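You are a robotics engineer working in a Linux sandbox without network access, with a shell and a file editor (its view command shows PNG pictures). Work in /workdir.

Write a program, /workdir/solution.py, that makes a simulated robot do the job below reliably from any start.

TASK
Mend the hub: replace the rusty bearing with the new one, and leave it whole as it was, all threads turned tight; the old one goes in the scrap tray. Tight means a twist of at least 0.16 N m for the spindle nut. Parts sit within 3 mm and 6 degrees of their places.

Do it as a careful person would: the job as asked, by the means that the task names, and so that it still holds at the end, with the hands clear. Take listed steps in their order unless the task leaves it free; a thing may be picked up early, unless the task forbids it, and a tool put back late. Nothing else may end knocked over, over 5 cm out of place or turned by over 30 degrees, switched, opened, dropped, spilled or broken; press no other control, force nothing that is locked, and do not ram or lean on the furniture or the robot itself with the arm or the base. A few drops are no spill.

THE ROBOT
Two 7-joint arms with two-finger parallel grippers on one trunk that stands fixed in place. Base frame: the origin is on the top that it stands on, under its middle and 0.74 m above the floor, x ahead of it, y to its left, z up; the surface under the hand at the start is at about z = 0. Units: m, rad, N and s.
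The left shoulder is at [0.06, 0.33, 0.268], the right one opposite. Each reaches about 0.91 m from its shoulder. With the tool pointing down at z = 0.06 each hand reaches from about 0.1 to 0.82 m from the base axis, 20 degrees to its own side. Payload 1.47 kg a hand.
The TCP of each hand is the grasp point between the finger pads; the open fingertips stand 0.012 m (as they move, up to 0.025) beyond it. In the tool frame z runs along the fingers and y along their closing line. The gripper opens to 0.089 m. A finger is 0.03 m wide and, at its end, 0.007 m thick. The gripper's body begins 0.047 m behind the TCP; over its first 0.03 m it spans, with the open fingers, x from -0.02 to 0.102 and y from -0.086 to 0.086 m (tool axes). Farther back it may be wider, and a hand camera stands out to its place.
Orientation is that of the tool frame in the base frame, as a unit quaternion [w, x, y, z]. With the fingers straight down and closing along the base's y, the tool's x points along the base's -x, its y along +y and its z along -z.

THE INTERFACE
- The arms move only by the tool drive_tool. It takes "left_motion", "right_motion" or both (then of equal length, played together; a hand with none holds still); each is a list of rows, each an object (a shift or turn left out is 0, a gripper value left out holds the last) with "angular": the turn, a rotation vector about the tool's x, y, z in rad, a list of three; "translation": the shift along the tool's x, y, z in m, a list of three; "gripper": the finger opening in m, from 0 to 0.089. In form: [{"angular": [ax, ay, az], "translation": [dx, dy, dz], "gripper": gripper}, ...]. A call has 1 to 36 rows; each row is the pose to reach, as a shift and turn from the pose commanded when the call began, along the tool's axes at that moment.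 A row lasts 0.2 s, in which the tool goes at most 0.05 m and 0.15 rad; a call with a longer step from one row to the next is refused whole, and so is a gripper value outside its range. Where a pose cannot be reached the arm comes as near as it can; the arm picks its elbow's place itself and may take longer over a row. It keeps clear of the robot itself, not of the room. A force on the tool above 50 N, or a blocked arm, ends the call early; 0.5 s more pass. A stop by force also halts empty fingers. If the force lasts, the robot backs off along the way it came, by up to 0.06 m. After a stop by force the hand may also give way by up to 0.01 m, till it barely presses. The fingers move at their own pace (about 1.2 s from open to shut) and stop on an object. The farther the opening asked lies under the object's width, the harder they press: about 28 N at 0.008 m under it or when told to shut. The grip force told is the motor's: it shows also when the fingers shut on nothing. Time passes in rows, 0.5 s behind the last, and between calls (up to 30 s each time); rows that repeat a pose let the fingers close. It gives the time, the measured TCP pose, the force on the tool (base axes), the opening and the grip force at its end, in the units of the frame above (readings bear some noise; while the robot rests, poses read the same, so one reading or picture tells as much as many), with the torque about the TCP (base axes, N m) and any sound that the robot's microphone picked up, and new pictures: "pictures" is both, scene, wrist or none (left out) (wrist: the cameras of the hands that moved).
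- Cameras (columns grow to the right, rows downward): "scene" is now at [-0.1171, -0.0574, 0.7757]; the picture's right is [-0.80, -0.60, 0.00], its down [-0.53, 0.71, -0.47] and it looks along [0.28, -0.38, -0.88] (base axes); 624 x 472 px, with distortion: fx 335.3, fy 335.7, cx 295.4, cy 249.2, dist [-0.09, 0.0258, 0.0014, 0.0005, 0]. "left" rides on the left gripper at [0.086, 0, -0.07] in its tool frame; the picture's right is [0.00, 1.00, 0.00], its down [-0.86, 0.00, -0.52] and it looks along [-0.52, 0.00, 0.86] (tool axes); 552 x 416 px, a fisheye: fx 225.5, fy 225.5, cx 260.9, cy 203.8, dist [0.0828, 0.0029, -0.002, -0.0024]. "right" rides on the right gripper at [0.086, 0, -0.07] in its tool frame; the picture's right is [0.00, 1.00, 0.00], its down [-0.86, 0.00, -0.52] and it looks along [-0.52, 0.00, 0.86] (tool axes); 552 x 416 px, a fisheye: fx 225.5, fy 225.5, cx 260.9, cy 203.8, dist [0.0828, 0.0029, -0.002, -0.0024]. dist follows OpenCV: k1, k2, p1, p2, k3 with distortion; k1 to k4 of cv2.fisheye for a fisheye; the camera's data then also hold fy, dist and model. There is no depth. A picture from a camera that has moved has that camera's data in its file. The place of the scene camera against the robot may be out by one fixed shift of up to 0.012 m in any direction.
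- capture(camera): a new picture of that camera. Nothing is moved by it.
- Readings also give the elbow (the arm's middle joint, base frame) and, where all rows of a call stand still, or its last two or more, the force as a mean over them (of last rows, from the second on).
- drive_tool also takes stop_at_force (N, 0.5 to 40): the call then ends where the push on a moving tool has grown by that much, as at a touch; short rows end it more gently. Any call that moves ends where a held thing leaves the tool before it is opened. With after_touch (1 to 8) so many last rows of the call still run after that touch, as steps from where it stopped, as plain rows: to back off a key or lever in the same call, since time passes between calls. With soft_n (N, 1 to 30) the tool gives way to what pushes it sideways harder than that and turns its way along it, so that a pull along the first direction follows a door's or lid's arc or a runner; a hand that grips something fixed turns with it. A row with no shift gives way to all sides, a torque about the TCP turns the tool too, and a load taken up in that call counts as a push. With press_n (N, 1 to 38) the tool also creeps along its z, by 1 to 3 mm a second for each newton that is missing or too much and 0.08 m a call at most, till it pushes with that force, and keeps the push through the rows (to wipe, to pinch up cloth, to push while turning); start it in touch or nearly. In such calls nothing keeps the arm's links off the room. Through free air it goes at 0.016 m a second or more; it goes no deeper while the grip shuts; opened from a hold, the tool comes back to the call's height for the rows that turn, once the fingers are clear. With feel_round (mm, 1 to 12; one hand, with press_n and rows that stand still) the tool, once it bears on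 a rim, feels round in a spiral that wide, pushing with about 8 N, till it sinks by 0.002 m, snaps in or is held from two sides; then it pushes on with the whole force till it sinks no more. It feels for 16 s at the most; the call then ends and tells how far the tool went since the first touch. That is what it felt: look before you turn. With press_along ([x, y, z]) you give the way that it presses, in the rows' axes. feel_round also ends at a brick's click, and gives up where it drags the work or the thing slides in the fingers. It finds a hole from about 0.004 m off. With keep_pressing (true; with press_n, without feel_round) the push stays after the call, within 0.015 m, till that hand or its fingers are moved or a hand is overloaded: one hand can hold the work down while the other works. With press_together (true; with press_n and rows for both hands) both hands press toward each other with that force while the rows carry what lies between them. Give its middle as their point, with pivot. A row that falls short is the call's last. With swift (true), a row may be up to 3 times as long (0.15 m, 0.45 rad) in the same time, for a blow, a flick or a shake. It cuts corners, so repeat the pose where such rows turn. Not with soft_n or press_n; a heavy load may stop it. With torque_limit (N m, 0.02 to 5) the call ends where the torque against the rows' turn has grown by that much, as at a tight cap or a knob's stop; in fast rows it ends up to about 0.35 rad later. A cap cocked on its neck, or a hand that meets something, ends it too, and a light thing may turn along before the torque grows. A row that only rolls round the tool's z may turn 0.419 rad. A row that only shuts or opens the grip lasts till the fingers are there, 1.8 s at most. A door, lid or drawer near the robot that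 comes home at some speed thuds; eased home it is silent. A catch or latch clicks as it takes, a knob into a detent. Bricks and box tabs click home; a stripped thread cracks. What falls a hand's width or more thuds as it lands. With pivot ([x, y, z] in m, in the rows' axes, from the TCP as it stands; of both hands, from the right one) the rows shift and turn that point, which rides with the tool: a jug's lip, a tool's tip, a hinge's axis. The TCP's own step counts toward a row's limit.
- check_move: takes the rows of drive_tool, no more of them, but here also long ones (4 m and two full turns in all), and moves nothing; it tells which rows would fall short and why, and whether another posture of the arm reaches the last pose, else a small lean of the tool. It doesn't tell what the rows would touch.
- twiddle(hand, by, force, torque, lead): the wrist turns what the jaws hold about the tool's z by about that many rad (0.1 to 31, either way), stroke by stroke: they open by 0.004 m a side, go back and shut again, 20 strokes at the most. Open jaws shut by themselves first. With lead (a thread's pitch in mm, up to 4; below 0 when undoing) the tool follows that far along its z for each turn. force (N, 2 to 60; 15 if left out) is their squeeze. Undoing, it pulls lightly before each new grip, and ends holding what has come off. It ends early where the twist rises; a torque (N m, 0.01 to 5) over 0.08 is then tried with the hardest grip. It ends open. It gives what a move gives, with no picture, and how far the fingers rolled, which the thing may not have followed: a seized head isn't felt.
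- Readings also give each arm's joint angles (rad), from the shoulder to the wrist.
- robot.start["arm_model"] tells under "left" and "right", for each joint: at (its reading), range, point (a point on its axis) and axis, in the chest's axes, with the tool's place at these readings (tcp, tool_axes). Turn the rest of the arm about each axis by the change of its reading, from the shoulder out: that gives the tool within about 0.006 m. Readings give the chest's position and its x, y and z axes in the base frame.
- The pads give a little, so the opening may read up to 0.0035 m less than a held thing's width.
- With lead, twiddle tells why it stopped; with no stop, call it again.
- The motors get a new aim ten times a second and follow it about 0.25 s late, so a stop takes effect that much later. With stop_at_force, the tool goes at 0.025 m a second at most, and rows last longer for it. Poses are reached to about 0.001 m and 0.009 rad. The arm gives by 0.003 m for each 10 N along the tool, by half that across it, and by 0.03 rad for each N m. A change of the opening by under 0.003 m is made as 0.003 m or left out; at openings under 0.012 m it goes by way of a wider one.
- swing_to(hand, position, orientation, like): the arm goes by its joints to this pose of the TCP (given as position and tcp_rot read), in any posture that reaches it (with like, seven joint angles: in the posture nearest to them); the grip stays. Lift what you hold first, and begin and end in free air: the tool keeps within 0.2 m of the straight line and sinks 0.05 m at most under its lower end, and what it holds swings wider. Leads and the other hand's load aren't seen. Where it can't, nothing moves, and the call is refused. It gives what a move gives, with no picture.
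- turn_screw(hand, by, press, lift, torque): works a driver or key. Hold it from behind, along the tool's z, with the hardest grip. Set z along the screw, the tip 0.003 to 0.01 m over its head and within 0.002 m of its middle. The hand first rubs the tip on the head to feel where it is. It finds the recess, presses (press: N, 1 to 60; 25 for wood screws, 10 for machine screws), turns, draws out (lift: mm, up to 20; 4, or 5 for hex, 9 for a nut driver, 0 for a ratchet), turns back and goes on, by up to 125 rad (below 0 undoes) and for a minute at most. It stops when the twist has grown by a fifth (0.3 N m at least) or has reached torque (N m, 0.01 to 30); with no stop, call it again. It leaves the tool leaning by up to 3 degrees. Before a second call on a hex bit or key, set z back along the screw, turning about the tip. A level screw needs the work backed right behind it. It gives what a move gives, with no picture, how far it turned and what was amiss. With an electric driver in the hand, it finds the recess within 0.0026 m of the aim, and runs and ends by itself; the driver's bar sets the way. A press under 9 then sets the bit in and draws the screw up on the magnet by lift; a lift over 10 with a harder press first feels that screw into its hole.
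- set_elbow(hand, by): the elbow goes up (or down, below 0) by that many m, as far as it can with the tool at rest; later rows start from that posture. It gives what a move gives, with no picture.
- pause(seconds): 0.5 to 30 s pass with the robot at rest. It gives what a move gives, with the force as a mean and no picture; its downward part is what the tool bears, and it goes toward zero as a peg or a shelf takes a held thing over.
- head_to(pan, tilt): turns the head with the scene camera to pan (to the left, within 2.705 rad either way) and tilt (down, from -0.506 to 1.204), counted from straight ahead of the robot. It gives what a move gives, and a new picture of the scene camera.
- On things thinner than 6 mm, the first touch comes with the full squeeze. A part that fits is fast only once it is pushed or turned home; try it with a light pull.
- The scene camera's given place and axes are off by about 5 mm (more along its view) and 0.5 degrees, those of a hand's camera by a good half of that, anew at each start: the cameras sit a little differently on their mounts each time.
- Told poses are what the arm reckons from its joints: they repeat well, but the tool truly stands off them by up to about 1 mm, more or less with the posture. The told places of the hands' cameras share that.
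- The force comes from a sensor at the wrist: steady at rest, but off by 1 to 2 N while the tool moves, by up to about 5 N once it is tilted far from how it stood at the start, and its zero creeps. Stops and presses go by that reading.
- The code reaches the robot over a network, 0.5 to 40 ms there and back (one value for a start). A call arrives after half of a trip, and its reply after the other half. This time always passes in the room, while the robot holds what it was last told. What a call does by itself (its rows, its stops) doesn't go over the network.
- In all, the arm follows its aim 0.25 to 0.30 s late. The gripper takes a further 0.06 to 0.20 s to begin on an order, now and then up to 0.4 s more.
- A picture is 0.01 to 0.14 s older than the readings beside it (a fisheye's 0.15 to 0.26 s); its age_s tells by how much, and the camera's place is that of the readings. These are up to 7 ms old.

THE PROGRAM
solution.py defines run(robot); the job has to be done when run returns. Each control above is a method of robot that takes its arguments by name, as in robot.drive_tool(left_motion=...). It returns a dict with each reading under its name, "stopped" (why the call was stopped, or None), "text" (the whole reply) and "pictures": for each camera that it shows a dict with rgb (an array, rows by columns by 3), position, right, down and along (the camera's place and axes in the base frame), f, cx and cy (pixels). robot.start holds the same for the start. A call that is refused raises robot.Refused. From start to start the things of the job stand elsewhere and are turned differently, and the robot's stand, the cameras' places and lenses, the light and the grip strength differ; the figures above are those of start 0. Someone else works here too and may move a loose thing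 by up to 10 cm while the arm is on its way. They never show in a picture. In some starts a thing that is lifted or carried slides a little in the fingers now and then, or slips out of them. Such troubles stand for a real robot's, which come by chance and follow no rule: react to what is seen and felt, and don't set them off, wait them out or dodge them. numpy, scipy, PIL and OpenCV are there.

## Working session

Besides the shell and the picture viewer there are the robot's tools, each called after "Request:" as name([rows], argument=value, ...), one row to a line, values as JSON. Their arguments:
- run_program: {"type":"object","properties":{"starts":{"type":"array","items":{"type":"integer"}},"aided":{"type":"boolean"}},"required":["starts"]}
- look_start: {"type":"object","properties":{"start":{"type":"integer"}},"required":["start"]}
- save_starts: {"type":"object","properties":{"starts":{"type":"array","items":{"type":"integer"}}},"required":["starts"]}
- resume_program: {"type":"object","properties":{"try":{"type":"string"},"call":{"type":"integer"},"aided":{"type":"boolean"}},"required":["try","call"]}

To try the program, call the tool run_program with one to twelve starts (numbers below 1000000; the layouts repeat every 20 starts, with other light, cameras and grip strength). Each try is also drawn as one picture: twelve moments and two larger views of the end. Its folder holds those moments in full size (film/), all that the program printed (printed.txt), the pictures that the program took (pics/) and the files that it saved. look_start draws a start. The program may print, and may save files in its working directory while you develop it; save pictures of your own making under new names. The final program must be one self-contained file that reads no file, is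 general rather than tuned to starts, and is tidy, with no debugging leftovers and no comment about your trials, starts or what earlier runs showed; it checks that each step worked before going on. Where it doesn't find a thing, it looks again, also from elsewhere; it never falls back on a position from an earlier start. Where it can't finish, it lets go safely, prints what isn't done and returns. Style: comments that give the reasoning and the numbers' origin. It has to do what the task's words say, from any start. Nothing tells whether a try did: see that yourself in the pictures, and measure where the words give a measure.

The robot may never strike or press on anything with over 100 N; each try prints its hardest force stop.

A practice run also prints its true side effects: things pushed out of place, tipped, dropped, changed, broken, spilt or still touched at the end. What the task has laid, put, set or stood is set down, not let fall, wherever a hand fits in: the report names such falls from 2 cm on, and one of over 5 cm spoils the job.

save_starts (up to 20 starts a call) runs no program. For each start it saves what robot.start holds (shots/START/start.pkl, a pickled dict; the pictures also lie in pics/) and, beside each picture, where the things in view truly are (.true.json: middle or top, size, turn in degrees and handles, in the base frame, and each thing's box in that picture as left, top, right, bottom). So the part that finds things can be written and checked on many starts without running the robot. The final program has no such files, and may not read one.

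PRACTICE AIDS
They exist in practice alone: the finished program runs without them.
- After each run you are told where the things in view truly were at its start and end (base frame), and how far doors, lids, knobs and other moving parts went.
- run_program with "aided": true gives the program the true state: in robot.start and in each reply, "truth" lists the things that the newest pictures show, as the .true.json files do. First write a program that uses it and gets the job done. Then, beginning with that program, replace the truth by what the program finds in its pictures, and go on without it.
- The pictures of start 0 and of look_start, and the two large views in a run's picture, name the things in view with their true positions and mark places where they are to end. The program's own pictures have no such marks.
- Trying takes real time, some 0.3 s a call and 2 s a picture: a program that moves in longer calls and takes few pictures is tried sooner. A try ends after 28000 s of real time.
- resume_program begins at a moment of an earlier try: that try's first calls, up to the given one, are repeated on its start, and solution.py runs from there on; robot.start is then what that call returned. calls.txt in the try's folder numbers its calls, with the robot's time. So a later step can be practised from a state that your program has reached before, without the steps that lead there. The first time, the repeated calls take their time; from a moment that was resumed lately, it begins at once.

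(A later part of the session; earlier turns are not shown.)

```bash
cd /workdir && cat src/d_eyes.py
```

```text
# ---------------------------------------------------------------------------------------------
# Finding things
# ---------------------------------------------------------------------------------------------

HUB_LOOK = 0.17     # of the TCP for a look at the hub: the fingertips stay 2 cm above the cap
# Outlines score 0.42 to 0.8 on their own part, up to 0.44 half on it, and up to 0.28 on other things.
SEEN, SURE = 0.31, 0.45
MOUNT_ERROR = np.repeat([0.002, 0.004], 3)      # per axis: the 3 mm and 0.3 degrees that a hand's camera may be off
QUARTER = np.radians(np.arange(0, 90, 5))       # the turns that a square thing can have
ANYWHERE, ON_FLOOR = np.eye(3) * 0.004, np.diag([0.004, 0.004, 0.0007])     # how far a fit may shift


class Eyes:
    def __init__(self, robot, arms, bench):
        self.robot, self.arms, self.bench = robot, arms, bench
        self.mounts = {arm.name: np.zeros(6) for arm in arms}
        self.sightings = {}     # arm's name: those of the one thing that its camera is calibrated on

    def view(self, picture, *mount_and_hand):
        held = [[(*(arm.tcp + arm.axes @ arm.grip.foot + UP * arm.grip.part.height / 2),
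                  np.hypot(arm.grip.part.radius, arm.grip.part.height / 2))] for arm in self.arms if arm.grip]
        return View(picture, np.concatenate([TRUNK] + [arm.body() for arm in self.arms] + held), *mount_and_hand)

    def look(self, arm):
        # A picture is up to 0.26 s old, so the hand must have been still for that long.
        arm.read(self.robot.pause(seconds=0.5))
        picture = self.robot.capture(camera=arm.name)['pictures'][arm.name]
        return self.view(picture, self.mounts[arm.name], (arm.tcp, arm.axes, arm.width))

    def sweep(self):
        return [self.view(self.robot.head_to(pan=pan, tilt=1.15)['pictures']['scene']) for pan in (-1.5, -0.75, 0, 0.75, 1.5)]

    def survey(self):
        bench = self.bench
        views = self.sweep()
        bench.normals, bench.edges = bench_outline(views)
        views += [self.view(picture) for picture in self.robot.start['pictures'].values()]
        top = TopView(views, *bench.bounds())

        def stands(xy, turn):
            prop, *ends = turned(np.array([(LEAFLET_DEPTH / 2, 0), (0, LEAFLET_HALF), (0, -LEAFLET_HALF)]), turn)
            return np.minimum.reduce([bench.inside(xy + prop) - 0.06] + [bench.inside(xy + end) + 0.01 for end in ends]) > 0
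        bench.leaflet, _ = top.find(LEAFLET_TEMPLATE, np.radians(np.arange(0, 360, 4)), stands)
        # The bench stands against a wall, which is behind the leaflet.
        bench.fence = bench.edges + np.where(bench.normals @ unit(bench.leaflet[2]) > 0.5, 0.0, 0.2)
        self.survey_tray(views)
        hub, _ = top.find(HUB_TEMPLATE, QUARTER, lambda xy, _: bench.inside(xy) > 0.04)
        bench.hub, bench.plate = hub[:2], hub[2]
        tops = [TopView([view], *bench.bounds(), 0.003) for view in views]
        template = ((GREEN, -1.0, ring(0.0195, 0.016, 16)), (GREEN, 1.0, ring(0.036, 0.01, 16)))
        score = np.where(bench.floor_gap(tops[0].xy) > 0, np.max([top.response(template) for top in tops], 0), -9)
        bench.loose[NEW] = tops[0].xy[np.unravel_index(score.argmax(), score.shape)]

    def survey_tray(self, views):
        bench = self.bench
        bench.tray, _ = TopView(views, *bench.bounds()).find(TRAY_TEMPLATE, QUARTER, lambda xy, _: bench.inside(xy) > 0.04)

    # ----- calibration -----

    def sight(self, arm, fit):
        """One thing seen from several sides tells both where it is and how the camera sits. Gives its xy."""
        sightings, start = self.sightings[arm.name], np.r_[fit.foot[:2], np.zeros(7)]
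        sightings.append(fit.sighting(1.5))
        spread = np.r_[0.02, 0.02, 0.0005, MOUNT_ERROR]

        def misses(amounts):
            foot, mount = np.split(start + spread * amounts, [3])
            return np.concatenate([seen.misses(foot, mount=mount) for seen in sightings])
        found = start + spread * settle(misses, np.zeros(9), np.concatenate([seen.weights for seen in sightings]))
        self.mounts[arm.name] = found[3:]
        return found[:2]

    def study(self, arm, shape, xy, height, heading):
        """Calibrate an arm's camera on a thing near xy, from around a heading. Gives its xy and the last view, if seen."""
        view, self.sightings[arm.name] = None, []
        for turn in 1.5, -1.5, 0.0:
            poses = np.array([[*xy, height, heading + turn * share, 0] for share in (1, 0.75, 0.5, 0.25)])
            roomy = arm.rate(poses, 0.0) > 0.002
            if roomy.any():
                arm.travel(poses[[roomy.argmax()]], opening=0.089)
                fit = Fit(self.look(arm), shape, [*xy, 0]).search(disc(0.012 if view else 0.028)).refine(ANYWHERE)
                if fit.score > SEEN:
                    xy = self.sight(arm, fit)
                    view, view.camera = fit.view, fit.view.camera.mounted(self.mounts[arm.name])
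        return xy, view

    @staticmethod
    def spin_of(part, view, shape, foot, shifts=np.zeros((1, 3))):
        """The heading of a corner of the nut, or of a gap between the wheel studs."""
        spins = np.arange(0, 2 * np.pi / part.fold, 0.07)
        fit = best_fit(Fit(view, shape, foot, spins={part: spin}, only=[part]).search(shifts) for spin in spins)
        return fit.spins[part] + rotvec(fit.refine(ON_FLOOR / 4, [UP * 0.1]).axes)[2]

    # ----- the hub -----

    def locate_hub(self, arm, heading):
        bench, shape = self.bench, Shape(self.bench.fitted, spindle=True)
        bench.hub, view = self.study(arm, shape, bench.hub, HUB_LOOK, heading)
        if view is None:
            raise Trouble('the hub is not where it seemed to be')
        # The studs stand on the plate's diagonals.
        bench.plate = bench.spin[BODY] = self.spin_of(BODY, view, shape, [*bench.hub, 0])

    def rise_of(self, arm, part):
        """How far above its seat a part is on the spindle, as the topmost one. None if it is not there."""
        bench, view, foot = self.bench, self.look(arm), [*self.bench.hub, 0]
        under = [p for p in bench.fitted if p is not part]
        shape = Shape([*under, part], spindle=True)
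        rises = np.outer(np.arange(-0.001, SPINDLE_TOP + 0.004 - part.seat, 0.0005), UP)
        if part is NUT:
            bench.spin[NUT] = self.spin_of(NUT, view, shape, foot, rises)
        rise = Fit(view, shape, foot, spins=bench.spin, only=[part]).search(rises).foot[2]
        # One ring is much like another, so the whole hub is laid over the picture with the part and without.
        # The gain is that of 20 points or more if the part is there, and mostly negative if not.
        with_it, without = (Fit(view, Shape(parts, spindle=True, rise=up), foot, spins=bench.spin).search(disc(0.0012, 0.0004))
                            for parts, up in (([*under, part], rise), (under, 0.0)))
        return rise if with_it.evidence - without.evidence > 14 else None

    # ----- the hand -----

    def check_grip(self, arm):
        """See whether the held part has slid down or tipped in the fingers, and allow for that."""
        grip, view, across = arm.grip, self.look(arm), arm.axes[:, 1]
        shape, foot, axes = Shape([grip.part]), arm.tcp + arm.axes @ grip.foot, arm.axes @ hand_axes(0.0, grip.lean).T
        pinch, spins = axes[:, 2] * (grip.part.tips + 0.004), {grip.part: 0.0}
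        still = Fit(view, shape, foot, axes, spins).refine(np.eye(3) * 0.0004)
        # One picture tells a shift toward the camera badly from a slide; but parts slide along their weight.
        slides = np.outer(np.arange(-0.016, 0.012, 0.0005), UP)
        moved = best_fit(Fit(view, shape, foot + pinch - turn @ pinch, turn @ axes, spins).search(slides)
                         for turn in rotation(np.outer(np.arange(-0.36, 0.37, 0.06), across)))
        moved.refine(np.diag([0.0004, 0.0004, 0.003]), [across * 0.05], moved.foot + moved.axes @ axes.T @ pinch)
        tilt = rotvec(moved.axes @ axes.T) @ across
        # Under a leaning hand the part shows edge-on, and its tilt is less sure.
        if moved.score > max(still.score + 0.04, SEEN) and (abs(moved.foot[2] - foot[2]) > 0.003 or abs(tilt) > 0.05 + 0.08 * abs(grip.lean)):
            tilt *= abs(tilt) > 0.05 + 0.08 * abs(grip.lean)
            arm.grip = replace(grip, lean=grip.lean + tilt, foot=tuple((moved.foot - arm.tcp) @ arm.axes * [1, 0, 1]))

    # ----- loose things -----

    def strays(self, views, xy, reach, size, skip=()):
        """Places near xy at which pictures show something of about that size that is not known to be there."""
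        bench, top = self.bench, TopView(views, xy - reach, xy + reach, 0.004)
        points = np.dstack([top.xy, np.full(top.xy.shape[:2], 0.008)])
        floor = bench.floor(top.xy)
        colour = np.select([floor == TRAY_FLOOR, floor > TRAY_FLOOR], [YELLOW, RED], GREEN)
        odd, count = np.zeros((2, *floor.shape), np.float32)
        for view in views:
            hues, shown = view.sample(view.hues, points)
            toward = (view.camera.position - points) / (view.camera.position[2] - 0.008)
            gaps = bench.gap(points + np.multiply.outer([0, 0.014, 0.025, 0.04, 0.06, 0.085, 0.11, 0.17, 0.23], toward), skip)
            shown &= (gaps[1:].min(0) > 0) & ((gaps[0] > 0.002) | (floor > TRAY_FLOOR))
            odd += shown * (np.take_along_axis(hues, colour[..., None], -1)[..., 0] < 0.3)
            count += shown
        on_top = (bench.inside(top.xy) > 0.008) & (norm(top.xy[..., None, :] - FEET).min(-1) > FOOT_RADIUS)
        share = cv2.blur(on_top * odd / np.maximum(count, 1), (int(size / top.cell) | 1,) * 2)
        places = []
        while share.max() > 0.2 and len(places) < 6:
            places.append(top.xy[np.unravel_index(share.argmax(), share.shape)])
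            share[norm(top.xy - places[-1]) < 0.7 * size] = 0
        return places

    def lying_at(self, view, part, xy):
        """The best fits of a part that is near xy, however it lies."""
        shape, floor = Shape([part]), self.bench.floor(xy)
        for tilt in np.radians([0, *LYING[part]]):
            fits = []
            for heading in np.radians(np.arange(0, 360, 9)) if 0 < tilt < np.pi else [0.0]:
                axes = rotation(UP * heading) @ rotation([0, tilt, 0])
                foot = np.r_[xy, floor + part.middle(tilt)] - axes[:, 2] * part.height / 2
                fits.append(Fit(view, shape, foot, axes).search(disc(0.008 + 0.5 * part.radius, 0.0012)))
            for fit in sorted(fits, key=lambda fit: -fit.score)[:3]:
                yield fit.refine(ON_FLOOR, [UP * 0.1], fit.foot + fit.axes[:, 2] * part.height / 2)

    def spot(self, view, part, xy, least=SEEN):
        """Find a loose part in a hand's picture, at xy or around. Gives the likeness, or 0 if it is under 'least'."""
        bench, shape = self.bench, Shape([part])

        def likeness(fit):
            middle = fit.foot[:2] + fit.axes[:2, 2] * part.height / 2
            taken = any(norm(middle - at) < 0.015 for other, at in bench.loose.items() if other is not part)
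            return fit.likeness(part) * (not taken) - 0.02 * (fit.axes[2, 2] < 0.9)
        fit = Fit(view, shape, [*xy, bench.floor(xy)]).search(disc(0.016)).refine(ON_FLOOR)
        if likeness(fit) < SURE or part in bench.tipped:
            places = [xy] + self.strays([view], xy, 0.2, 2 * part.radius, skip=(part,))
            fit = max([fit, *(other for place in places for other in self.lying_at(view, part, place))], key=likeness)
        found = likeness(fit)
        if found < least:
            return 0.0
        bench.tipped.pop(part, None)
        if fit.axes[2, 2] < 0.9:
            bench.tipped[part], bench.spin[part] = round(np.arccos(max(fit.axes[2, 2], -1)), 2), bearing_of(fit.axes[:, 2])
        elif part.fold:
            bench.spin[part] = self.spin_of(part, view, shape, fit.foot)
            fit = Fit(view, shape, fit.foot, spins=bench.spin).refine(ON_FLOOR)
        bench.loose[part] = fit.foot[:2] + fit.axes[:2, 2] * part.height / 2
        return found

    def spot_tray(self, view):
        """Find the tray in a hand's picture, at its place or around. Gives whether it was found."""
        tray = self.bench.tray
        guess, _ = TopView([view], tray[:2] - 0.22, tray[:2] + 0.22).find(TRAY_TEMPLATE, QUARTER, lambda xy, _: True)
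        fit = best_fit(Fit(view, TrayShape, [*at[:2], 0], rotation(UP * (at[2] + turn))).search(disc(0.012, 0.0012))
                       for at in (tray, guess) for turn in np.arange(-0.15, 0.16, 0.03)).refine(ON_FLOOR, [UP * 0.05])
        hues, shown = view.sample(view.hues, fit.foot + square(0.045, 0.015) @ fit.axes.T)
        if fit.score < SURE or fit.shown < 0.4 or np.mean(hues[:, YELLOW] > 0.2) < 0.3:
            return False
        self.bench.tray = np.r_[fit.foot[:2], bearing_of(fit.axes[:, 0])]
        return True

    def review(self, view, xy, skip=()):
        """If something unknown shows near xy, someone has moved a thing: see which."""
        bench = self.bench
        if any(norm(place - xy) < 0.1 for place in self.strays([view], xy, 0.13, 0.04)):
            if norm(bench.tray[:2] - xy) < 0.27:
                self.spot_tray(view)
            for part in [p for p, at in bench.loose.items() if norm(at - xy) < 0.2 and p not in skip]:
                self.spot(view, part, bench.loose[part], SURE)
```

```bash
cd /workdir && cat src/c_vision.py | sed -n 1,200p; cat dev/mock.py; cat dev/mockall.sh
```

```text
# ---------------------------------------------------------------------------------------------
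# Pictures
# ---------------------------------------------------------------------------------------------

GREEN, YELLOW, RED, BLUE = range(4)


def ramp(value, zero, one):
    return np.clip((value - zero) / (one - zero), 0, 1)


class Camera:
    """A camera as told, and its 'mount': the shift and turn by which it truly stands off that, in its own axes."""

    def __init__(self, picture, mount):
        self.told = np.array(picture['position'])
        self.axes = Rotation.from_matrix(np.array([picture[k] for k in ('right', 'down', 'along')]).T).as_matrix()
        self.focal = np.array([picture['f'], picture.get('fy', picture['f'])])
        self.centre = np.array([picture['cx'], picture['cy']]) - 0.5     # told from the corner of the first pixel
        self.dist, self.fisheye = np.array(picture['dist']), picture.get('model') == 'fisheye'
        self.mount, self.position = mount, self.told + self.axes @ mount[:3]

    def mounted(self, mount):
        camera = copy(self)
        camera.mount, camera.position = mount, self.told + self.axes @ mount[:3]
        return camera

    def pixels(self, points, mount=None):
        """Where points show, and whether the lens takes them in."""
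        mount = self.mount if mount is None else mount
        x, y, z = np.moveaxis(((points - self.told) @ self.axes - mount[:3]) @ rotation(mount[3:]), -1, 0)
        k, off = self.dist, np.hypot(x, y) + 1e-9
        angle = np.arctan2(off, z)
        if self.fisheye:
            scale = angle * np.polyval([*k[::-1], 1], angle ** 2) / off
            u, v = x * scale, y * scale
        else:
            a, b = x / np.maximum(z, 1e-3), y / np.maximum(z, 1e-3)
            square = np.minimum(a * a + b * b, 4)
            scale = np.polyval([k[4], k[1], k[0], 1], square)
            u = a * scale + 2 * k[2] * a * b + k[3] * (square + 2 * a * a)
            v = b * scale + 2 * k[3] * a * b + k[2] * (square + 2 * b * b)
        return np.stack([u, v], -1) * self.focal + self.centre, angle < (1.05 if self.fisheye else 0.95)


def values_at(image, uv):
    """An image's values at any array of pixel places; zero outside."""
    count, rows = uv.size // 2, uv.reshape(-1, 2).astype(np.float32)
    rows = np.r_[rows, np.zeros((1024 - count % 1024, 2), np.float32)].reshape(-1, 1024, 2)     # remap wants short rows
    values = cv2.remap(image, rows, None, cv2.INTER_LINEAR)
    return values.reshape(-1, *image.shape[2:])[:count].reshape(uv.shape[:-1] + image.shape[2:])


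class View:
    """A picture, its camera, and the robot as it stood: as spheres and, for a hand's camera, that hand."""

    def __init__(self, picture, robot_spheres, mount=np.zeros(6), hand=None):
        self.rgb = np.asarray(picture['rgb'], np.float32)
        self.camera, self.hand = Camera(picture, mount), hand
        self.clear = self.unhidden(robot_spheres)
        self.hues = self.classify()
        # Products of the colour gradients, relative to the brightness around: their strength in any direction follows.
        smooth = cv2.GaussianBlur(self.rgb, (0, 0), 0.7)
        level = cv2.GaussianBlur(self.rgb.mean(2), (0, 0), 4)[..., None] + 25
        du, dv = (cv2.Scharr(smooth, -1, *order) / (32 * level) for order in ((1, 0), (0, 1)))
        self.tensor = np.dstack([(du * du).mean(2), 2 * (du * dv).mean(2), (dv * dv).mean(2)])

    def unhidden(self, spheres):
        """An image that is 1 where the robot does not hide the room."""
        height, width = self.rgb.shape[:2]
        grid = np.stack(np.meshgrid(np.arange(1.5, width, 4), np.arange(1.5, height, 4)), -1)
        camera = self.camera
        matrix = np.r_[np.c_[np.diag(camera.focal), camera.centre], [[0, 0, 1]]]
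        undistort = cv2.fisheye.undistortPoints if camera.fisheye else cv2.undistortPoints
        rays = np.c_[undistort(grid.reshape(-1, 1, 2), matrix, camera.dist)[:, 0], np.ones(grid.size // 2)]
        rays = (rays / norm(rays)[:, None]) @ camera.axes.T
        toward, radii = spheres[:, :3] - camera.position, spheres[:, 3]
        apart = norm(toward) > radii + 0.025    # all but the camera's own housing
        reach = np.sqrt(norm(toward[apart]) ** 2 - radii[apart] ** 2)
        clear = (rays @ toward[apart].T < reach).all(1).reshape(grid.shape[:2])
        clear = cv2.erode(clear.astype(np.float32), np.ones((3, 3)))
        return cv2.resize(clear, (width, height))

    def classify(self):
        """How much each pixel looks like the green bench, yellow, red, and blue, each from 0 to 1.
        Logs of colour ratios are free of shadows. The bench itself shows the camera's colour cast."""
        red, green, blue = np.moveaxis(np.log(cv2.GaussianBlur(self.rgb, (0, 0), 0.8) + 4), -1, 0)
        # White, wood and the usual casts lie along 'warm'; the bench lies 0.23 off that line.
        greenness = 0.85 * (green - red) + 0.5 * (green - blue)
        warm = 0.5 * (red - green) + 0.85 * (green - blue)
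        top = (greenness > 0.13) & (np.abs(warm - 0.07) < 0.3) & (self.clear > 0.99) & (green > 3.2)
        greenness -= np.median(greenness[top]) if top.sum() > 2000 else 0.23
        warm -= np.median(warm[top]) if top.sum() > 2000 else 0.07
        return np.dstack([ramp(greenness, -0.15, -0.09) * ramp(np.abs(warm), 0.2, 0.12),
                          ramp(warm, 0.3, 0.6) * ramp(greenness, -0.15, 0.0),
                          ramp(greenness, -0.35, -0.55),
                          ramp(warm, -0.25, -0.45)]).astype(np.float32)

    def sample(self, image, points):
        """An image's values where points show, and whether they do."""
        uv, inside = self.camera.pixels(points)
        return values_at(image, uv), inside & (values_at(self.clear, uv) > 0.99)

    def edge(self, uv, normals):
        """The contrast across lines with these normals, and that along them."""
        uu, uv_, vv = np.moveaxis(values_at(self.tensor, uv), -1, 0)
        across = uu * normals[..., 0] ** 2 + uv_ * normals[..., 0] * normals[..., 1] + vv * normals[..., 1] ** 2
        return np.sqrt(np.maximum(across, 0)), np.sqrt(np.maximum(uu + vv - across, 0))

    def shows(self, points):
        """Whether points are in the picture and not behind the robot. The camera's own fingers are taken as slabs."""
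        uv, inside = self.camera.pixels(points)
        inside &= (uv > 3).all(-1) & (uv < np.array(self.rgb.shape[1::-1]) - 4).all(-1)
        if self.hand is None:
            return inside & (values_at(self.clear, uv) > 0.99)
        tcp, axes, opening = self.hand
        x, y, z = np.moveaxis((np.linspace(self.camera.position, points, 40)[:-1] - tcp) @ axes, -1, 0)
        outward, back = np.abs(y) - opening / 2, tip_reach(opening) - z
        return inside & ~((np.abs(x) < 0.018) & (back > -0.002) & (outward > 0) & (outward < 0.012 + 0.5 * back)).any(0)


class TopView:
    """Several pictures merged into maps of level planes, in which things are looked for by templates."""

    def __init__(self, views, low, high, cell=0.005):
        self.views, self.cell, self.maps = views, cell, {}
        self.xy = np.stack(np.meshgrid(*(np.arange(a, b, cell) for a, b in zip(low, high)), indexing='ij'), -1)

    def level(self, z):
        """The mean hues at a height over the pictures that show each place, and whether any does."""
        if z not in self.maps:
            points = np.dstack([self.xy, np.full(self.xy.shape[:2], z)])
            hues, shown = zip(*(view.sample(view.hues, points) for view in self.views))
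            count = np.sum(shown, 0)
            total = np.sum([h * s[..., None] for h, s in zip(hues, shown)], 0)
            self.maps[z] = total / np.maximum(count, 1)[..., None], count > 0
        return self.maps[z]

    def response(self, template, turn=0.0):
        """A template is a list of (hue, weight, points). Places that no picture shows speak against it."""
        total = np.zeros(self.xy.shape[:2], np.float32)
        for hue, weight, points in template:
            for z in np.unique(points[:, 2]):
                hues, shown = self.level(z)
                cells = np.rint(turned(points[points[:, 2] == z, :2], turn) / self.cell).astype(int)
                pad, (rows, columns) = np.abs(cells).max(), total.shape
                image = np.pad(np.where(shown, hues[..., hue], 0.35 if hue == GREEN else 0), pad).astype(np.float32)
                for i, j in cells + pad:
                    total += weight / len(points) * image[i:i + rows, j:j + columns]
        return total

    def find(self, template, turns, allowed):
        """The best place and turn for a template, and its score. allowed(xy, turn) rules places out."""
        best = -np.inf, None
        for turn in turns:
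            score = np.where(allowed(self.xy, turn), self.response(template, turn), -9)
            cell = np.unravel_index(score.argmax(), score.shape)
            if score[cell] > best[0]:
                best = score[cell], np.r_[self.xy[cell], turn]
        return best[1], best[0]


def square(half, z, count=5):
    side = np.c_[np.full(count, half), np.linspace(-half, half, count + 1)[1:]]
    return np.concatenate([np.c_[turned(side, k * np.pi / 2), np.full(count, z)] for k in range(4)])


def sheet_points(along, share):
    """Points in the plane of the leaflet's sheet, by their place along it and share of its height."""
    along, share = (a.ravel() for a in np.meshgrid(along, share))
    return np.c_[share * LEAFLET_LEAN, along, np.maximum(share, 0) * LEAFLET_TOP]


# Each thing hides the bench within its outline and leaves it to be seen just outside.
LEAFLET_TEMPLATE = (
    (GREEN, -0.6, sheet_points(np.linspace(-0.2, 0.2, 11), [0.04])),
    (GREEN, 0.6, sheet_points(np.linspace(-0.2, 0.2, 11), [-0.08])),
    (GREEN, -0.8, sheet_points([-0.2, 0, 0.2], [0.04, 0.3, 0.6, 0.95])),
    (GREEN, 0.5, sheet_points([-0.222, 0.222], [0.04, 0.3, 0.6])),
)
TRAY_TEMPLATE = ((YELLOW, 1.0, np.r_[square(0.058, 0.025), square(0.03, 0.025, 2)]), (YELLOW, -0.7, square(0.076, 0.025)))
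PLATE_CORNERS = np.array([(*turned(np.array(xy), k * np.pi / 2), 0.010)
                          for k in range(4) for xy in ((0.055, 0.055), (0.055, 0.04), (0.04, 0.055))])
HUB_TEMPLATE = ((GREEN, -1.0, np.r_[ring(0.056, 0.03, 16), ring(0.02, 0.10, 6)]), (GREEN, 0.8, square(0.082, 0.02, 4)),
                (RED, 1.5, PLATE_CORNERS), (RED, -1.0, ring(0.056, 0.04, 16)), (YELLOW, -1.0, ring(0.04, 0.03, 8)))


def bench_outline(views):
    """The bench top as four outward normals and the distances of its edges along them."""
    top = TopView(views, (-1.0, -1.2), (1.4, 1.2))
    green = cv2.morphologyEx((top.level(0.0)[0][..., GREEN] > 0.6).astype(np.uint8), cv2.MORPH_OPEN, np.ones((5, 5)))
    # The arms cut the bench into pieces in the pictures; specks of green elsewhere are smaller.
    _, labels, stats, _ = cv2.connectedComponentsWithStats(green)
    xy = top.xy[(green > 0) & (stats[:, cv2.CC_STAT_AREA] > 150)[labels]]
    if len(xy) < 4000:
        raise Trouble('the bench is not to be seen')
    normals = unit(np.radians(cv2.minAreaRect(xy.astype(np.float32))[2]) + np.arange(4) * np.pi / 2)
    return normals, (xy @ normals.T).max(0)
"""Kinematic stand-in for the robot, to try the planning offline. usage: mock.py layouts..."""
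exec(open('/workdir/dev/lib.py').read())
STUB=True
exec(compile(open('/workdir/src/z_dev.py').read(),'dev','exec'),globals())
class Refused(Exception): pass
class Mock:
    Refused=Refused
    def __init__(s,i,shake=None):
        s.d=sweep(i); s.start=s.d['start']; s.T=T=true_things(i); s.b=b=true_bench(i); s.clock=0; s.heads=0
        b.plate=np.radians(T['alloy hub body']['yaw'])
        s.A=dict(zip(('left','right'),arms_of(s.start,b)))
        s.foot={p:np.r_[b.hub,p.seat] for p in b.fitted}; s.foot[NEW]=np.r_[b.loose[NEW],0]
        s.yaw={p:b.plate for p in s.foot}; s.nut=4.4*2*np.pi; s.held={}; s.F={n:np.zeros(3) for n in s.A}; s.Tq={n:np.zeros(3) for n in s.A}
        s.worst=(1,'')
    def reply(s,stopped=None,text=''):
        r=dict(stopped=stopped,text=text,clock=round(s.clock,1),pictures={})
        for n,a in s.A.items():
            r.update({n+'_position':a.tcp.tolist(),n+'_tcp_rot':np.roll(Rotation.from_matrix(a.axes).as_quat(),1).tolist(),n+'_force':s.F[n].tolist(),n+'_torque':s.Tq[n].tolist(),n+'_grip_width':a.width,n+'_joint angles':a.q.tolist()})
        return r
    def truth(s):
        return [dict(name=NAMES[p],centre=(f+[0,0,p.height/2]).tolist(),yaw=np.degrees(s.yaw[p]),tilt=0) for p,f in s.foot.items()]+[s.T['scrap tray']]
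    def head_to(s,pan,tilt):
        r=s.reply(); r['pictures']=s.d['sweep'][int(round(pan/0.75))+2]['pictures']; r['truth']=s.truth(); return r
    def pause(s,seconds): s.clock+=seconds; return s.reply()
    def capture(s,camera):
        r=s.reply(); r['pictures']={camera:s.start['pictures'][camera]}; r['truth']=s.truth(); return r
    def check(s,a,what):
        near=norm(a.tcp[:2]-s.b.hub)<0.05
        skip=('hub',)*bool(near)+tuple(p for p,xy in s.b.loose.items() if norm(xy-a.tcp[:2])<0.04)
        r=float(a.room(a.q,skip=skip,grip=a.grip))
        if r<s.worst[0]: s.worst=(r,f"{STATE.get('step')} {LOG[-1]['where'][1:]} {what} {(np.array(a.terms)*1000).round()} {a.pose.round(2)}")
    def swing_to(s,hand,position,orientation,like):
        a=s.A[hand]
        for q in np.linspace(a.q,like,12): set_q(a,q); s.check(a,'swing')
        s.clock+=3; return s.reply()
    def support(s,p,xy):
        if p is NUT and 0.004<norm(xy-s.b.hub)<0.012: return SPINDLE_TOP
        if norm(xy-s.b.hub)<0.006: return p.seat+(min(s.nut,4*2*np.pi)/2/np.pi*PITCH if p is NUT else 0)
        return TRAY_FLOOR if square_gap(xy,s.b.tray[:2],s.b.tray[2])<0.06 else 0
    def drive_tool(s,left_motion=None,right_motion=None,stop_at_force=None,torque_limit=None,**kw):
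        n='left' if left_motion else 'right'; a=s.A[n]; rows=left_motion or right_motion; o,R=a.aim; text=''; stopped=None
        assert len(rows)<=36
        pp,pR=o,R
        for row in rows:
            p,X=o+R@row['translation'],R@rotation(row['angular'])
            assert norm(p-pp)<0.0501 and norm(rotvec(pR.T@X))<0.1501,('long row',norm(p-pp),norm(rotvec(pR.T@X)))
            s.clock+=max(0.2,norm(p-pp)/0.025 if stop_at_force else 0); pp,pR=p,X; h0=a.pose[3]
            pose=np.array([*p,bearing_of(X[:,1])+np.pi/2,np.arcsin(-X[2,0])]); turn=wrap(pose[3]-h0)
            low=tip_reach(a.width)*np.cos(pose[4])+0.015*abs(np.sin(pose[4])); high=9; s.Tq[n]=np.zeros(3); top=None
            if n in s.held:
                part,foot=s.held[n]; f=p+X@foot; on=norm(f[:2]-s.b.hub)<0.004
                if part is NUT and on and s.foot[NUT][2]<0.1105:
                    s.nut=min(s.nut+turn,4.4*2*np.pi); s.Tq[n][2]=max(0,-s.nut)*1.5
                    if s.nut<3.99*2*np.pi: high=s.support(part,f[:2])-(X@foot)[2]
                    if torque_limit and s.Tq[n][2]>torque_limit: stopped='the torque asked'
                low=max(low,s.support(part,f[:2])-(X@foot)[2])
            elif norm(p[:2]-s.b.hub)<0.006 and s.b.fitted and a.width<s.b.fitted[-1].width-0.002:
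                top=s.b.fitted[-1]; low=top.seat+PRESSES.get(top,(0,top.height))[1]+tip_reach(a.width)
            z=np.clip(p[2],low,max(low,high)); s.F[n]=np.array([0,0,(z-p[2])/0.0005]); pose[2]=z
            if top and s.F[n][2]>20: text='heard: snap'
            q,miss=a.chain.solve(a.q,pose,6); set_q(a,q); a.aim=p,X
            if miss>0.002: text='out of reach'; a.aim=a.tcp,a.axes; break
            if n in s.held: s.foot[part]=a.tcp+a.axes@foot; s.yaw[part]+=turn
            if 'gripper' in row:
                g=row['gripper']; assert 0<=g<=0.089,g
                s.clock+=0.6*(len(rows)==1)
                if n in s.held and g>part.width:
                    del s.held[n]; f=s.foot[part]; sup=s.support(part,f[:2]); a.grip=None
                    if f[2]-sup>0.012: print('FALL',part.name,f[2]-sup)
                    f[2]=sup
                    if norm(f[:2]-s.b.hub)<0.006: s.b.fitted.append(part)
                    else: s.b.loose[part]=f[:2].copy()
                elif n not in s.held:
                    tip=a.tcp+a.axes[:,2]*0.02
                    for c in s.b.fitted[-1:]+list(s.b.loose):
                        f=s.foot[c]
                        if norm(f[:2]-tip[:2])<0.02 and f[2]-0.012<tip[2]<f[2]+c.height and g<c.width<a.width:
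                            s.held[n]=(c,(f-a.tcp)@a.axes); a.grip=Grip(c,pose[4],tuple(s.held[n][1]),0.07)
                            s.b.loose.pop(c) if c in s.b.loose else s.b.fitted.remove(c); break
                a.width=s.held[n][0].width-0.001 if n in s.held else max(g,0.0487) if top is BODY else g
            s.check(a,'drive')
            if stop_at_force and abs(s.F[n][2])>0.01: s.F[n]=np.sign(s.F[n])*stop_at_force; stopped='the force asked'
            if stopped: a.aim=a.tcp,a.axes; break
        s.clock+=0.5
        return s.reply(stopped,text)
MAPS=[]
def draw(j,i):
    b=j.bench; g=np.arange(0,1.5,0.004); xy=np.stack(np.meshgrid(1.0-g[:310],0.75-g,indexing='ij'),-1); px=lambda p:(int((0.75-p[1])/0.004),int((1.0-p[0])/0.004))
    im=np.zeros(xy.shape[:2]+(3,),'u1'); im[b.inside(xy)>0]=(60,90,60); im[(b.floor_gap(xy)<0)&(b.inside(xy)>0.012)]=(140,140,140)
    seen=set()
    for e in LOG:
        for k,v in e.get('state',{}).get('bench',{}).get('loose',{}).items():
            key=(k[1],*np.round(v,2))
            if key not in seen:
                seen.add(key); p=[p for p in NAMES if p.name==k[1]][0]; cv2.circle(im,px(v),int(p.radius/0.004),(0,255,255),1); cv2.putText(im,k[1].split()[-1][:2] if 'bear' not in k[1] else k[1][0].upper(),(px(v)[0]-6,px(v)[1]+4),0,0.35,(255,255,255),1)
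    for l in j.lanes: cv2.circle(im,px(l),1,(255,0,255),-1)
    cv2.putText(im,str(i),(3,14),0,0.5,(0,255,255),1); return im
if __name__=='__main__':
    for i in [int(a) for a in sys.argv[1:] if a.isdigit()]:
        LOG.clear(); TRUTH.clear(); STATE.clear(); STATE['mock']=True; t=time.time()
        m=Mock(i); print('---',i); run(m); j=STATE['job']
        print('  worker',j.worker and j.worker.name,'worst %.4f'%m.worst[0],m.worst[1],'swings',sum(e['call']=='swing_to' for e in LOG),'picks',sum('pick' in e['where'] and 'close' in e['where'] for e in LOG),'%.0fs'%(time.time()-t),flush=True)
        if 'map' in sys.argv: MAPS.append(draw(j,i))
    if 'map' in sys.argv: cv2.imwrite(f'/workdir/pics/map{i}.png',tile(MAPS,min(5,len(MAPS))))
export OMP_NUM_THREADS=1 OPENBLAS_NUM_THREADS=1; cd /workdir
(timeout 560 python3 dev/mock.py $(seq 0 9) $1 > /tmp/a.txt 2>&1 &  timeout 560 python3 dev/mock.py $(seq 10 19) $1 > /tmp/b.txt 2>&1; wait); cat /tmp/a.txt /tmp/b.txt | grep -v "^  off\|^The hub\|^Giving" | sed "s/'attempt', //; s/step finish//; s/'//g" | tr '\n' ' ' | sed 's/--- /\n/g' | cut -c1-260
```

```bash
cd /workdir && cat src/c_vision_shapes.py; cat src/z_dev.py; cat build.sh; cat dev/resume.py dev/st.py dev/sub.py
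```

```text
# ---------------------------------------------------------------------------------------------
# Fitting the outlines of turned parts to a picture
# ---------------------------------------------------------------------------------------------

FAINT = 0.03        # the contrast per pixel at which an edge counts half; the cameras' grain gives a third of it
SPACING = 0.002     # of the points along an outline: two or three pixels


def circle(radius, z):
    """Points and tangents."""
    points = ring(radius, z, int(2 * np.pi * radius / SPACING))
    return points, np.cross(UP, points) / radius


def segment(start, end):
    count = max(1, int(norm(end - start) / SPACING))
    return start + (np.arange(count)[:, None] + 0.5) / count * (end - start), np.tile((end - start) / norm(end - start), (count, 1))


class Shape:
    """One part with its foot at the origin, or the spindle with parts fitted on it, the last one raised by rise."""

    def __init__(self, parts, spindle=False, rise=0.0):
        self.sections = {p: np.array(SECTIONS[p]) / 1000 + (0, p.seat * spindle + rise * (p is parts[-1])) for p in parts}
        if spindle:
            self.sections[None] = np.array(SPINDLE_SECTION) / 1000
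        # A map of the solid in cells of 0.25 mm, with a margin; thinned so that it does not hide its own edges.
        solid = np.zeros((760, 600), np.uint8)
        for section in self.sections.values():
            for side in 1, -1:
                cv2.fillPoly(solid, [np.rint(section * (4000 * side, 4000) + (300, 20)).astype(np.int32)], 1)
        self.solid = cv2.erode(solid, np.ones((5, 5)))[:, 300:] > 0

    def curves(self, part, eye, spin):
        section = self.sections[part]
        for (r, z), (next_r, next_z) in zip(section, np.roll(section, -1, 0)):
            if part is NUT and spin is not None and r > 0.015:
                corners = turned(ring(r / np.cos(np.pi / 6), z, 6)[:, :2], spin)
                yield from (segment(np.r_[a, z], np.r_[b, z]) for a, b in zip(corners, np.roll(corners, 1, 0)))
                continue
            if r > 0.005:
                yield circle(r, z)
            # An outer wall also shows where the line of sight grazes it.
            if next_z > z + 0.004 and abs(cosine := (r + (next_r - r) * (eye[2] - z) / (next_z - z)) / (norm(eye[:2]) + 1e-9)) < 1:
                for way in unit(bearing_of(eye) + np.arccos(cosine) * np.array([1, -1])):
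                    yield segment(np.r_[r * way, z], np.r_[next_r * way, next_z])
        if part is BODY and spin is not None:
            points, tangents = circle(STUD_RADIUS, section[0, 1] + STUD_TOP)
            yield from ((points + [*xy, 0], tangents) for xy in STUD_CIRCLE * unit(spin + np.pi / 4 + np.arange(4) * np.pi / 2))

    def outline(self, eye, spins, only=None):
        """The points and tangents of the edges that are seen from an eye."""
        curves = [c for part in only or self.sections for c in self.curves(part, eye, spins.get(part))]
        points, tangents = (np.concatenate(column) for column in zip(*curves))
        rays = points + np.multiply.outer(np.arange(0.001, 0.11, 0.0015), (eye - points) / norm(eye - points)[:, None])
        r, z = np.minimum(norm(rays[..., :2]) * 4000, 299), np.clip(rays[..., 2] * 4000 + 20, 0, 759)
        seen = ~self.solid[np.rint(z).astype(int), np.rint(r).astype(int)].any(0)
        return points[seen], tangents[seen]


class TrayShape:
    @staticmethod
    def outline(eye, *_):
        """Where the tray meets the bench in a picture: the foot of walls that face the eye, the rim of the others."""
        curves = []
        for normal in unit(np.arange(4) * np.pi / 2):
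            z, straight = TRAY_TOP * (eye[:2] @ normal < TRAY_HALF), 0.052 * turned(normal, np.pi / 2)
            curves.append(segment(np.r_[TRAY_HALF * normal - straight, z], np.r_[TRAY_HALF * normal + straight, z]))
        return [np.concatenate(column) for column in zip(*curves)]


class Fit:
    """A shape's outline laid over a picture, with its foot and axes at some place."""

    def __init__(self, view, shape, foot, axes=np.eye(3), spins=None, only=None):
        self.view, self.shape, self.spins, self.only = view, shape, spins or {}, only
        self.place(np.array(foot, float), axes)

    def place(self, foot, axes):
        self.foot, self.axes, camera = foot, axes, self.view.camera
        points, tangents = (v @ axes.T for v in self.shape.outline((camera.position - foot) @ axes, self.spins, self.only))
        shown = self.view.shows(foot + points)
        self.points, self.shown = points[shown], shown.mean() if len(shown) else 0.0
        along = camera.pixels(foot + self.points + 1e-4 * tangents[shown])[0] - camera.pixels(foot + self.points)[0]
        self.normals = turned(along / (norm(along)[:, None] + 1e-9), np.pi / 2)

    def scores(self, shifts):
        """How well the outline lies on edges of the picture, from 0 to 1, after each of some shifts."""
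        across, along = self.view.edge(self.view.camera.pixels(self.foot + shifts[:, None] + self.points)[0], self.normals)
        return (np.maximum(across - along, 0) / (across + FAINT)).sum(-1) / max(len(self.points), 40)

    @property
    def score(self):
        return self.scores(np.zeros((1, 3)))[0]

    @property
    def evidence(self):
        """Points on edges count for the shape, and the others against it."""
        return (self.score - 0.3) * len(self.points)

    def search(self, shifts):
        self.place(self.foot + shifts[self.scores(shifts).argmax()], self.axes)
        return self

    def sighting(self, reach=2.0):
        """Where the picture's edges are next to the outline's points, as a Sighting."""
        steps = np.linspace(-reach, reach, int(8 * reach) + 1)
        uv = self.view.camera.pixels(self.foot + self.points)[0]
        across, along = self.view.edge(uv + steps[:, None, None] * self.normals, self.normals)
        peak, each = (across * np.exp(-0.5 * (steps[:, None] / reach) ** 2)).argmax(0), np.arange(len(uv))
        # The peak's middle is the mean of the steps next to it, weighted by how far they stand out.
        height = np.maximum(across - 0.75 * across[peak, each], 0) * (np.abs(steps[:, None] - steps[peak]) < 1.1)
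        offsets = steps @ height / (height.sum(0) + 1e-9)
        weights = np.maximum(across - along, 0)[peak, each] / (across[peak, each] + FAINT) * (np.abs(steps[peak]) < reach - 0.1)
        return Sighting(self.view.camera, self.points, uv + offsets[:, None] * self.normals, self.normals, weights)

    def refine(self, shifts, turns=(), pivot=None):
        """Move the outline onto the edges, by likely shifts and by likely turns about a pivot or its foot."""
        foot, axes, amounts = self.foot, self.axes, np.zeros(len(shifts) + len(turns))
        pivot = foot if pivot is None else pivot

        def moved(amounts):
            turn = rotation(amounts[len(shifts):] @ np.reshape(turns, (-1, 3)))
            return pivot + turn @ (foot - pivot) + amounts[:len(shifts)] @ shifts, turn @ axes

        def misses(amounts):
            new_foot, new_axes = moved(amounts)
            return seen.misses(new_foot, new_axes @ self.axes.T)
        for reach in 2.5, 2.0, 1.5:
            seen = self.sighting(reach)
            amounts = settle(misses, amounts, seen.weights)
            self.place(*moved(amounts))
        return self

    def likeness(self, part):
        """The score, made less if much of the outline is hidden or the bench shows where the part's top should be."""
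        face = ring(0.4 * part.width, part.height * (1 + self.axes[2, 2]) / 2, 16)
        green = self.view.sample(self.view.hues, self.foot + face @ self.axes.T)[0][:, GREEN].mean()
        return self.score * ramp(self.shown, 0.0, 0.8) * ramp(green, 1.0, 0.35)     # bright steel mirrors some green


@dataclass(frozen=True)
class Sighting:
    camera: Camera
    points: np.ndarray      # of an outline, from the shape's foot
    uv: np.ndarray          # where their edges were found
    normals: np.ndarray
    weights: np.ndarray

    def misses(self, foot, turn=np.eye(3), mount=None):
        return ((self.camera.pixels(foot + self.points @ turn.T, mount)[0] - self.uv) * self.normals).sum(-1)


def settle(misses, amounts, weights):
    """Least squares for misses in pixels, with stray edges played down, and amounts likely to be about one.
    Neighbouring points err alike, so each counts as uncertain by two pixels."""
    for scatter in 1.5, 0.8, 0.5, 0.5:
        now = misses(amounts)
        slopes = np.stack([misses(amounts + 0.01 * step) - now for step in np.eye(len(amounts))], 1) / 0.01
        weighted = slopes.T * weights / (1 + (now / scatter) ** 2) / 2.0 ** 2
        amounts = amounts - np.linalg.solve(weighted @ slopes + np.eye(len(amounts)), weighted @ now + amounts)
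    return amounts


def best_fit(fits):
    return max(fits, key=lambda fit: fit.score)


def disc(radius, step=0.001):
    """Level shifts that fill a disc, about a pixel apart."""
    span = np.arange(-int(radius / step), int(radius / step) + 1) * step
    shifts = np.stack(np.meshgrid(span, span, [0.0]), -1).reshape(-1, 3)
    return shifts[norm(shifts) <= radius]


# ================= development only =================
import pickle, time, traceback
NAMES = {CAP: 'grease cap', RETAINER: 'blue nut retainer', NUT: 'spindle nut', WASHER: 'thick spindle washer', OUTER: 'small outer bearing',
         BODY: 'alloy hub body', SPACER: 'copper spacer sleeve', RUSTY: 'rusty bearing', NEW: 'new bearing'}
LOG, TRUTH, STATE = [], {}, {}


def note_truth(reply):
    t = reply.get('truth') or []
    if isinstance(t, dict):
        t = t.get('things', [])
    for thing in t:
        if 'centre' in thing:
            TRUTH[thing['name']] = dict(thing, at=len(LOG))
    return t


def plain(v):
    if isinstance(v, Part):
        return ('PART', v.name)
    if isinstance(v, Arm):
        return ('ARM', v.name)
    if isinstance(v, Grip):
        return ('GRIP', v.part.name, v.lean, tuple(map(float, v.foot)), v.opening)
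        return {plain(k): plain(x) for k, x in v.items()}
    if isinstance(v, (list, tuple, set)):
        return type(v)(plain(x) for x in v)
    return v


def unplain(v, job):
    parts = {p.name: p for p in NAMES}
    if isinstance(v, tuple) and v and isinstance(v[0], str):
        if v[0] == 'PART':
            return parts[v[1]]
        if v[0] == 'ARM':
            return job.arms[v[1] == 'right']
        if v[0] == 'GRIP':
            return Grip(parts[v[1]], *v[2:])
        return {unplain(k, job): unplain(x, job) for k, x in v.items()}
    if isinstance(v, (list, tuple, set)):
        return type(v)(unplain(x, job) for x in v)
    return v


def holders(job):
    return dict(job=job, bench=job.bench, left=job.arms[0], right=job.arms[1], eyes=job.eyes)


def snapshot(job):
    skip = ('robot', 'bench', 'arms', 'eyes', 'chain', 'other', 'sightings')
    return {n: {k: plain(v) for k, v in vars(o).items() if k not in skip} for n, o in holders(job).items()}


def restore(robot, state):
    job = STATE['job'] = Job(robot)
    for n, o in holders(job).items():
        for k, v in state.get(n, {}).items():
            setattr(o, k, unplain(v, job))
    return job


def show(arm, tag='', zero=None):
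    f, t = (arm.force, arm.torque) if zero is None else (arm.force - zero[0], arm.torque - zero[1])
    print(tag, (arm.tcp * 1000).round(1), 'h%.1f l%.1f' % tuple(np.degrees(arm.pose[3:])), 'F', f.round(1), 'T', t.round(2), 'w%.1f' % (arm.width * 1000), arm.heard)


def tell(job, arm, *parts):
    job.eyes.look(arm)
    for p in parts:
        t = TRUTH.get(NAMES[p])
        print('   true', p.name, t and (t['centre'], t['foot_top_z'], t['yaw'], t['tilt'], 'stale' * (t['at'] != len(LOG))))


class Spy:
    def __init__(self, robot):
        self._r, self.start, self.Refused = robot, robot.start, robot.Refused
        note_truth(robot.start)

    def __getattr__(self, name):
        f = getattr(self._r, name)

        def call(**kw):
            where = [fr.name for fr in traceback.extract_stack()[:-1]]
            where = where[where.index('attempt') + 1:] if 'attempt' in where else where[-4:]
            job = STATE.get('job')
            entry = dict(call=name, where=where, step=STATE.get('step'), cpu=time.process_time(),
                         kw={k: ((len(v), v[-1]) if k.endswith('motion') else v) for k, v in kw.items()})
            if job:
                entry['state'] = snapshot(job)      # as it is before this call
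            LOG.append(entry)
            reply = f(**kw)
            entry['reply'] = {k: v for k, v in reply.items() if k != 'pictures'}
            entry['cams'] = {c: {k: v for k, v in p.items() if k != 'rgb'} for c, p in (reply.get('pictures') or {}).items()}
            if entry['cams']:
                note_truth(reply)
            return reply
        return call


def truth_of(part):
    t = TRUTH.get(NAMES[part])
    if t is None:
        raise Trouble(f'no truth for {part.name}')
    if t['at'] != len(LOG):
        print('stale truth', part.name, len(LOG) - t['at'])
    return t


def mm(v):
    return (np.asarray(v) * 1000).round(1).tolist()


def fresh(name):
    t = TRUTH.get(NAMES.get(name, name))
    return t if t and t['at'] == len(LOG) else None


def watch(name):
    def deco(report):
        original = getattr(Eyes, name)

        def wrapped(self, *a, **k):
            before = getattr(a[0], 'grip', None)
            result = original(self, *a, **k)
            report(self, result, before, *a)
            return result
        setattr(Eyes, name, wrapped)
    return deco


if STUB:
    def locate_hub(self, arm, heading):
        self.study(arm, None, self.bench.hub, HUB_LOOK, heading)
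        t = truth_of(BODY)
        self.bench.hub, self.bench.plate = np.array(t['centre'][:2]), np.radians(t['yaw'])
        self.bench.spin[BODY] = np.radians(t['yaw'])

    def look(self, arm):
        self.robot.capture(camera=arm.name)

    def study(self, arm, shape, xy, height, heading):
        self.sightings[arm.name] = []
        for turn in 1.5, -1.5, 0.0:
            poses = np.array([[*xy, height, heading + turn * share, 0] for share in (1, 0.75, 0.5, 0.25)])
            roomy = arm.rate(poses, 0.0) > 0.002
            if roomy.any():
                arm.travel(poses[[roomy.argmax()]], opening=0.089)
                self.look(arm)
        return xy, None

    def spot(self, view, part, xy, least=0):
        t = truth_of(part)
        self.bench.loose[part] = np.array(t['centre'][:2])
        self.bench.spin[part] = np.radians(t['yaw'] + 30 * (part is NUT))
        self.bench.tipped.pop(part, None)
        if t['tilt']:
            self.bench.tipped[part] = round(np.radians(t['tilt']), 2)
        return 0.6

    def spot_tray(self, view):
        t = TRUTH['scrap tray']
        self.bench.tray = np.r_[t['centre'][:2], np.radians(t['yaw'])]
        return True

    def rise_of(self, arm, part):
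        self.look(arm)
        t = truth_of(part)
        self.bench.spin[part] = np.radians(t['yaw'] + 30 * (part is NUT))
        return t['centre'][2] - part.height / 2 - part.seat if norm(t['centre'][:2] - self.bench.hub) < 0.01 else None

    def check_grip(self, arm):
        self.look(arm)

    def review(self, *a, **k):
        pass
    for f in (locate_hub, look, study, spot, spot_tray, rise_of, check_grip, review):
        setattr(Eyes, f.__name__, f)
else:
    @watch('locate_hub')
    def _(self, result, before, arm, heading):
        if t := fresh(BODY):
            print('hub', arm.name, mm(self.bench.hub - t['centre'][:2]))

    @watch('spot')
    def _(self, result, before, view, part, *a):
        t = fresh(part)
        if result < SURE or part in self.bench.tipped or t and (norm(self.bench.loose[part] - t['centre'][:2]) > 0.002 or t['tilt'] > 2):
            print(' ', len(LOG), 'spot', part.name, round(result, 2), self.bench.tipped.get(part, ''), t and (mm(self.bench.loose[part] - t['centre'][:2]), t['tilt']))

    @watch('rise_of')
    def _(self, result, before, arm, part):
        t = fresh(part)
        true = t and t['centre'][2] - part.height / 2 - part.seat
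        if result is None or result > 0.0035 or t and (abs(true) > 0.002 or t['tilt'] > 2):
            print(' ', len(LOG), 'rise', part.name, result and mm(result), t and (mm(true), t['tilt']))

    @watch('check_grip')
    def _(self, result, before, arm):
        part, t = arm.grip.part, fresh(arm.grip.part)
        off = t and (np.array(t['centre']) - [0, 0, part.height / 2] - arm.tcp - arm.axes @ arm.grip.foot) @ hand_axes(arm.pose[3])
        if before != arm.grip or t and (norm(off) > 0.002 or t['tilt'] > 3):
            print(' ', len(LOG), 'grip', part.name, 'by', mm(np.subtract(arm.grip.foot, before.foot)), round(np.degrees(arm.grip.lean - before.lean)), 'left', t and (mm(off), t['tilt']))

_attempt, _run = Job.attempt, run


def attempt(self, step, arguments):
    STATE['job'], STATE['step'] = self, ' '.join([getattr(step, '__name__', '')] + [a.name for a in arguments])
    return _attempt(self, step, arguments)


Job.attempt = attempt


def run(robot):
    try:
        if 'experiment' in globals():
            spy = Spy(robot)
            experiment(restore(spy, pickle.loads(SAVED)) if SAVED else Job(spy), spy)
        else:
            _run(Spy(robot))
    except Exception:
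        print(traceback.format_exc()[-1500:])
    finally:
        last = [e for e in LOG if 'reply' in e]
        print('calls', len(LOG), 'clock', last and last[-1]['reply'].get('clock'), 'cpu %.0f' % time.process_time(), 'step', STATE.get('step'))
        if not STATE.get('mock'):
            pickle.dump(dict(start={k: v for k, v in robot.start.items() if k != 'pictures'}, log=LOG), open('log.pkl', 'wb'))
#!/bin/bash
# usage: build.sh final | stub | dev
cd /workdir
if [ "$1" = final ]; then cat src/[a-y]_*.py > solution.py
else ( cat src/[a-y]_*.py; echo; echo "STUB = $([ "$1" = stub ] && echo True || echo False)"; cat src/z_dev.py ) > solution.py; fi
python3 -m py_compile solution.py && echo built $1
"""usage: resume.py run call experiment.py [stub]: builds solution.py to go on after that call"""
import sys,glob,pickle,subprocess
RUN,call,exp=sys.argv[1],int(sys.argv[2]),sys.argv[3]
subprocess.run(['/workdir/build.sh',sys.argv[4] if len(sys.argv)>4 else 'stub'])
state=None
if call:
    L=pickle.load(open(glob.glob(f'/workdir/runs/*{RUN}')[-1]+'/log.pkl','rb'))['log']
    first=int(sys.argv[5]) if len(sys.argv)>5 else 0     # calls before that run began
    state=L[call-first].get('state')
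    if state is None or 'job' not in state:
        exec(open('/workdir/dev/lib.py').read())
        i=int(RUN.split('start')[1]); b=true_bench(i%20); old=[e['state'] for e in L[:call] if 'state' in e][-1]
        P=lambda n:('PART',n); w=[n for n,a in old['arms'].items() if a['grip']][0]
        state=dict(bench=dict(normals=b.normals,edges=b.edges,fence=b.fence,leaflet=b.leaflet,hub=old['hub'],plate=old['plate'],tray=old['tray'],
            loose={P(k):v for k,v in old['loose'].items()},spin={P(k):v for k,v in old['spin'].items()},fitted=[P(k) for k in old['fitted']]),
            job=dict(worker=('ARM',w),active=('ARM',w),home=np.radians(75),sweep=2.094,studs=old['plate']))
        for n,a in old['arms'].items(): state[n]=dict(rests=a['q'][None],grip=a['grip'] and ('GRIP',*a['grip'],0.063))
open('/workdir/solution.py','a').write(f'\nSAVED = {pickle.dumps(state) if state else None!r}\n'+open(exp).read())
"""restore the job's state before a call of a run"""
exec(open('/workdir/dev/lib.py').read())
STUB=False
exec(compile(open('/workdir/src/z_dev.py').read(),'dev','exec'),globals())
np.set_printoptions(suppress=True,linewidth=200,precision=3)
def state_at(run,call):
    D=pickle.load(open(glob.glob(f'/workdir/runs/*{run}')[-1]+'/log.pkl','rb'))
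    return restore(StartOnly(D['start']),D['log'][call-1]['state']),D['log']
def sub(p,*pairs):
    s=open(p).read()
    for a,b in pairs:
        assert s.count(a)==1,(p,a,s.count(a)); s=s.replace(a,b)
    open(p,'w').write(s)
```

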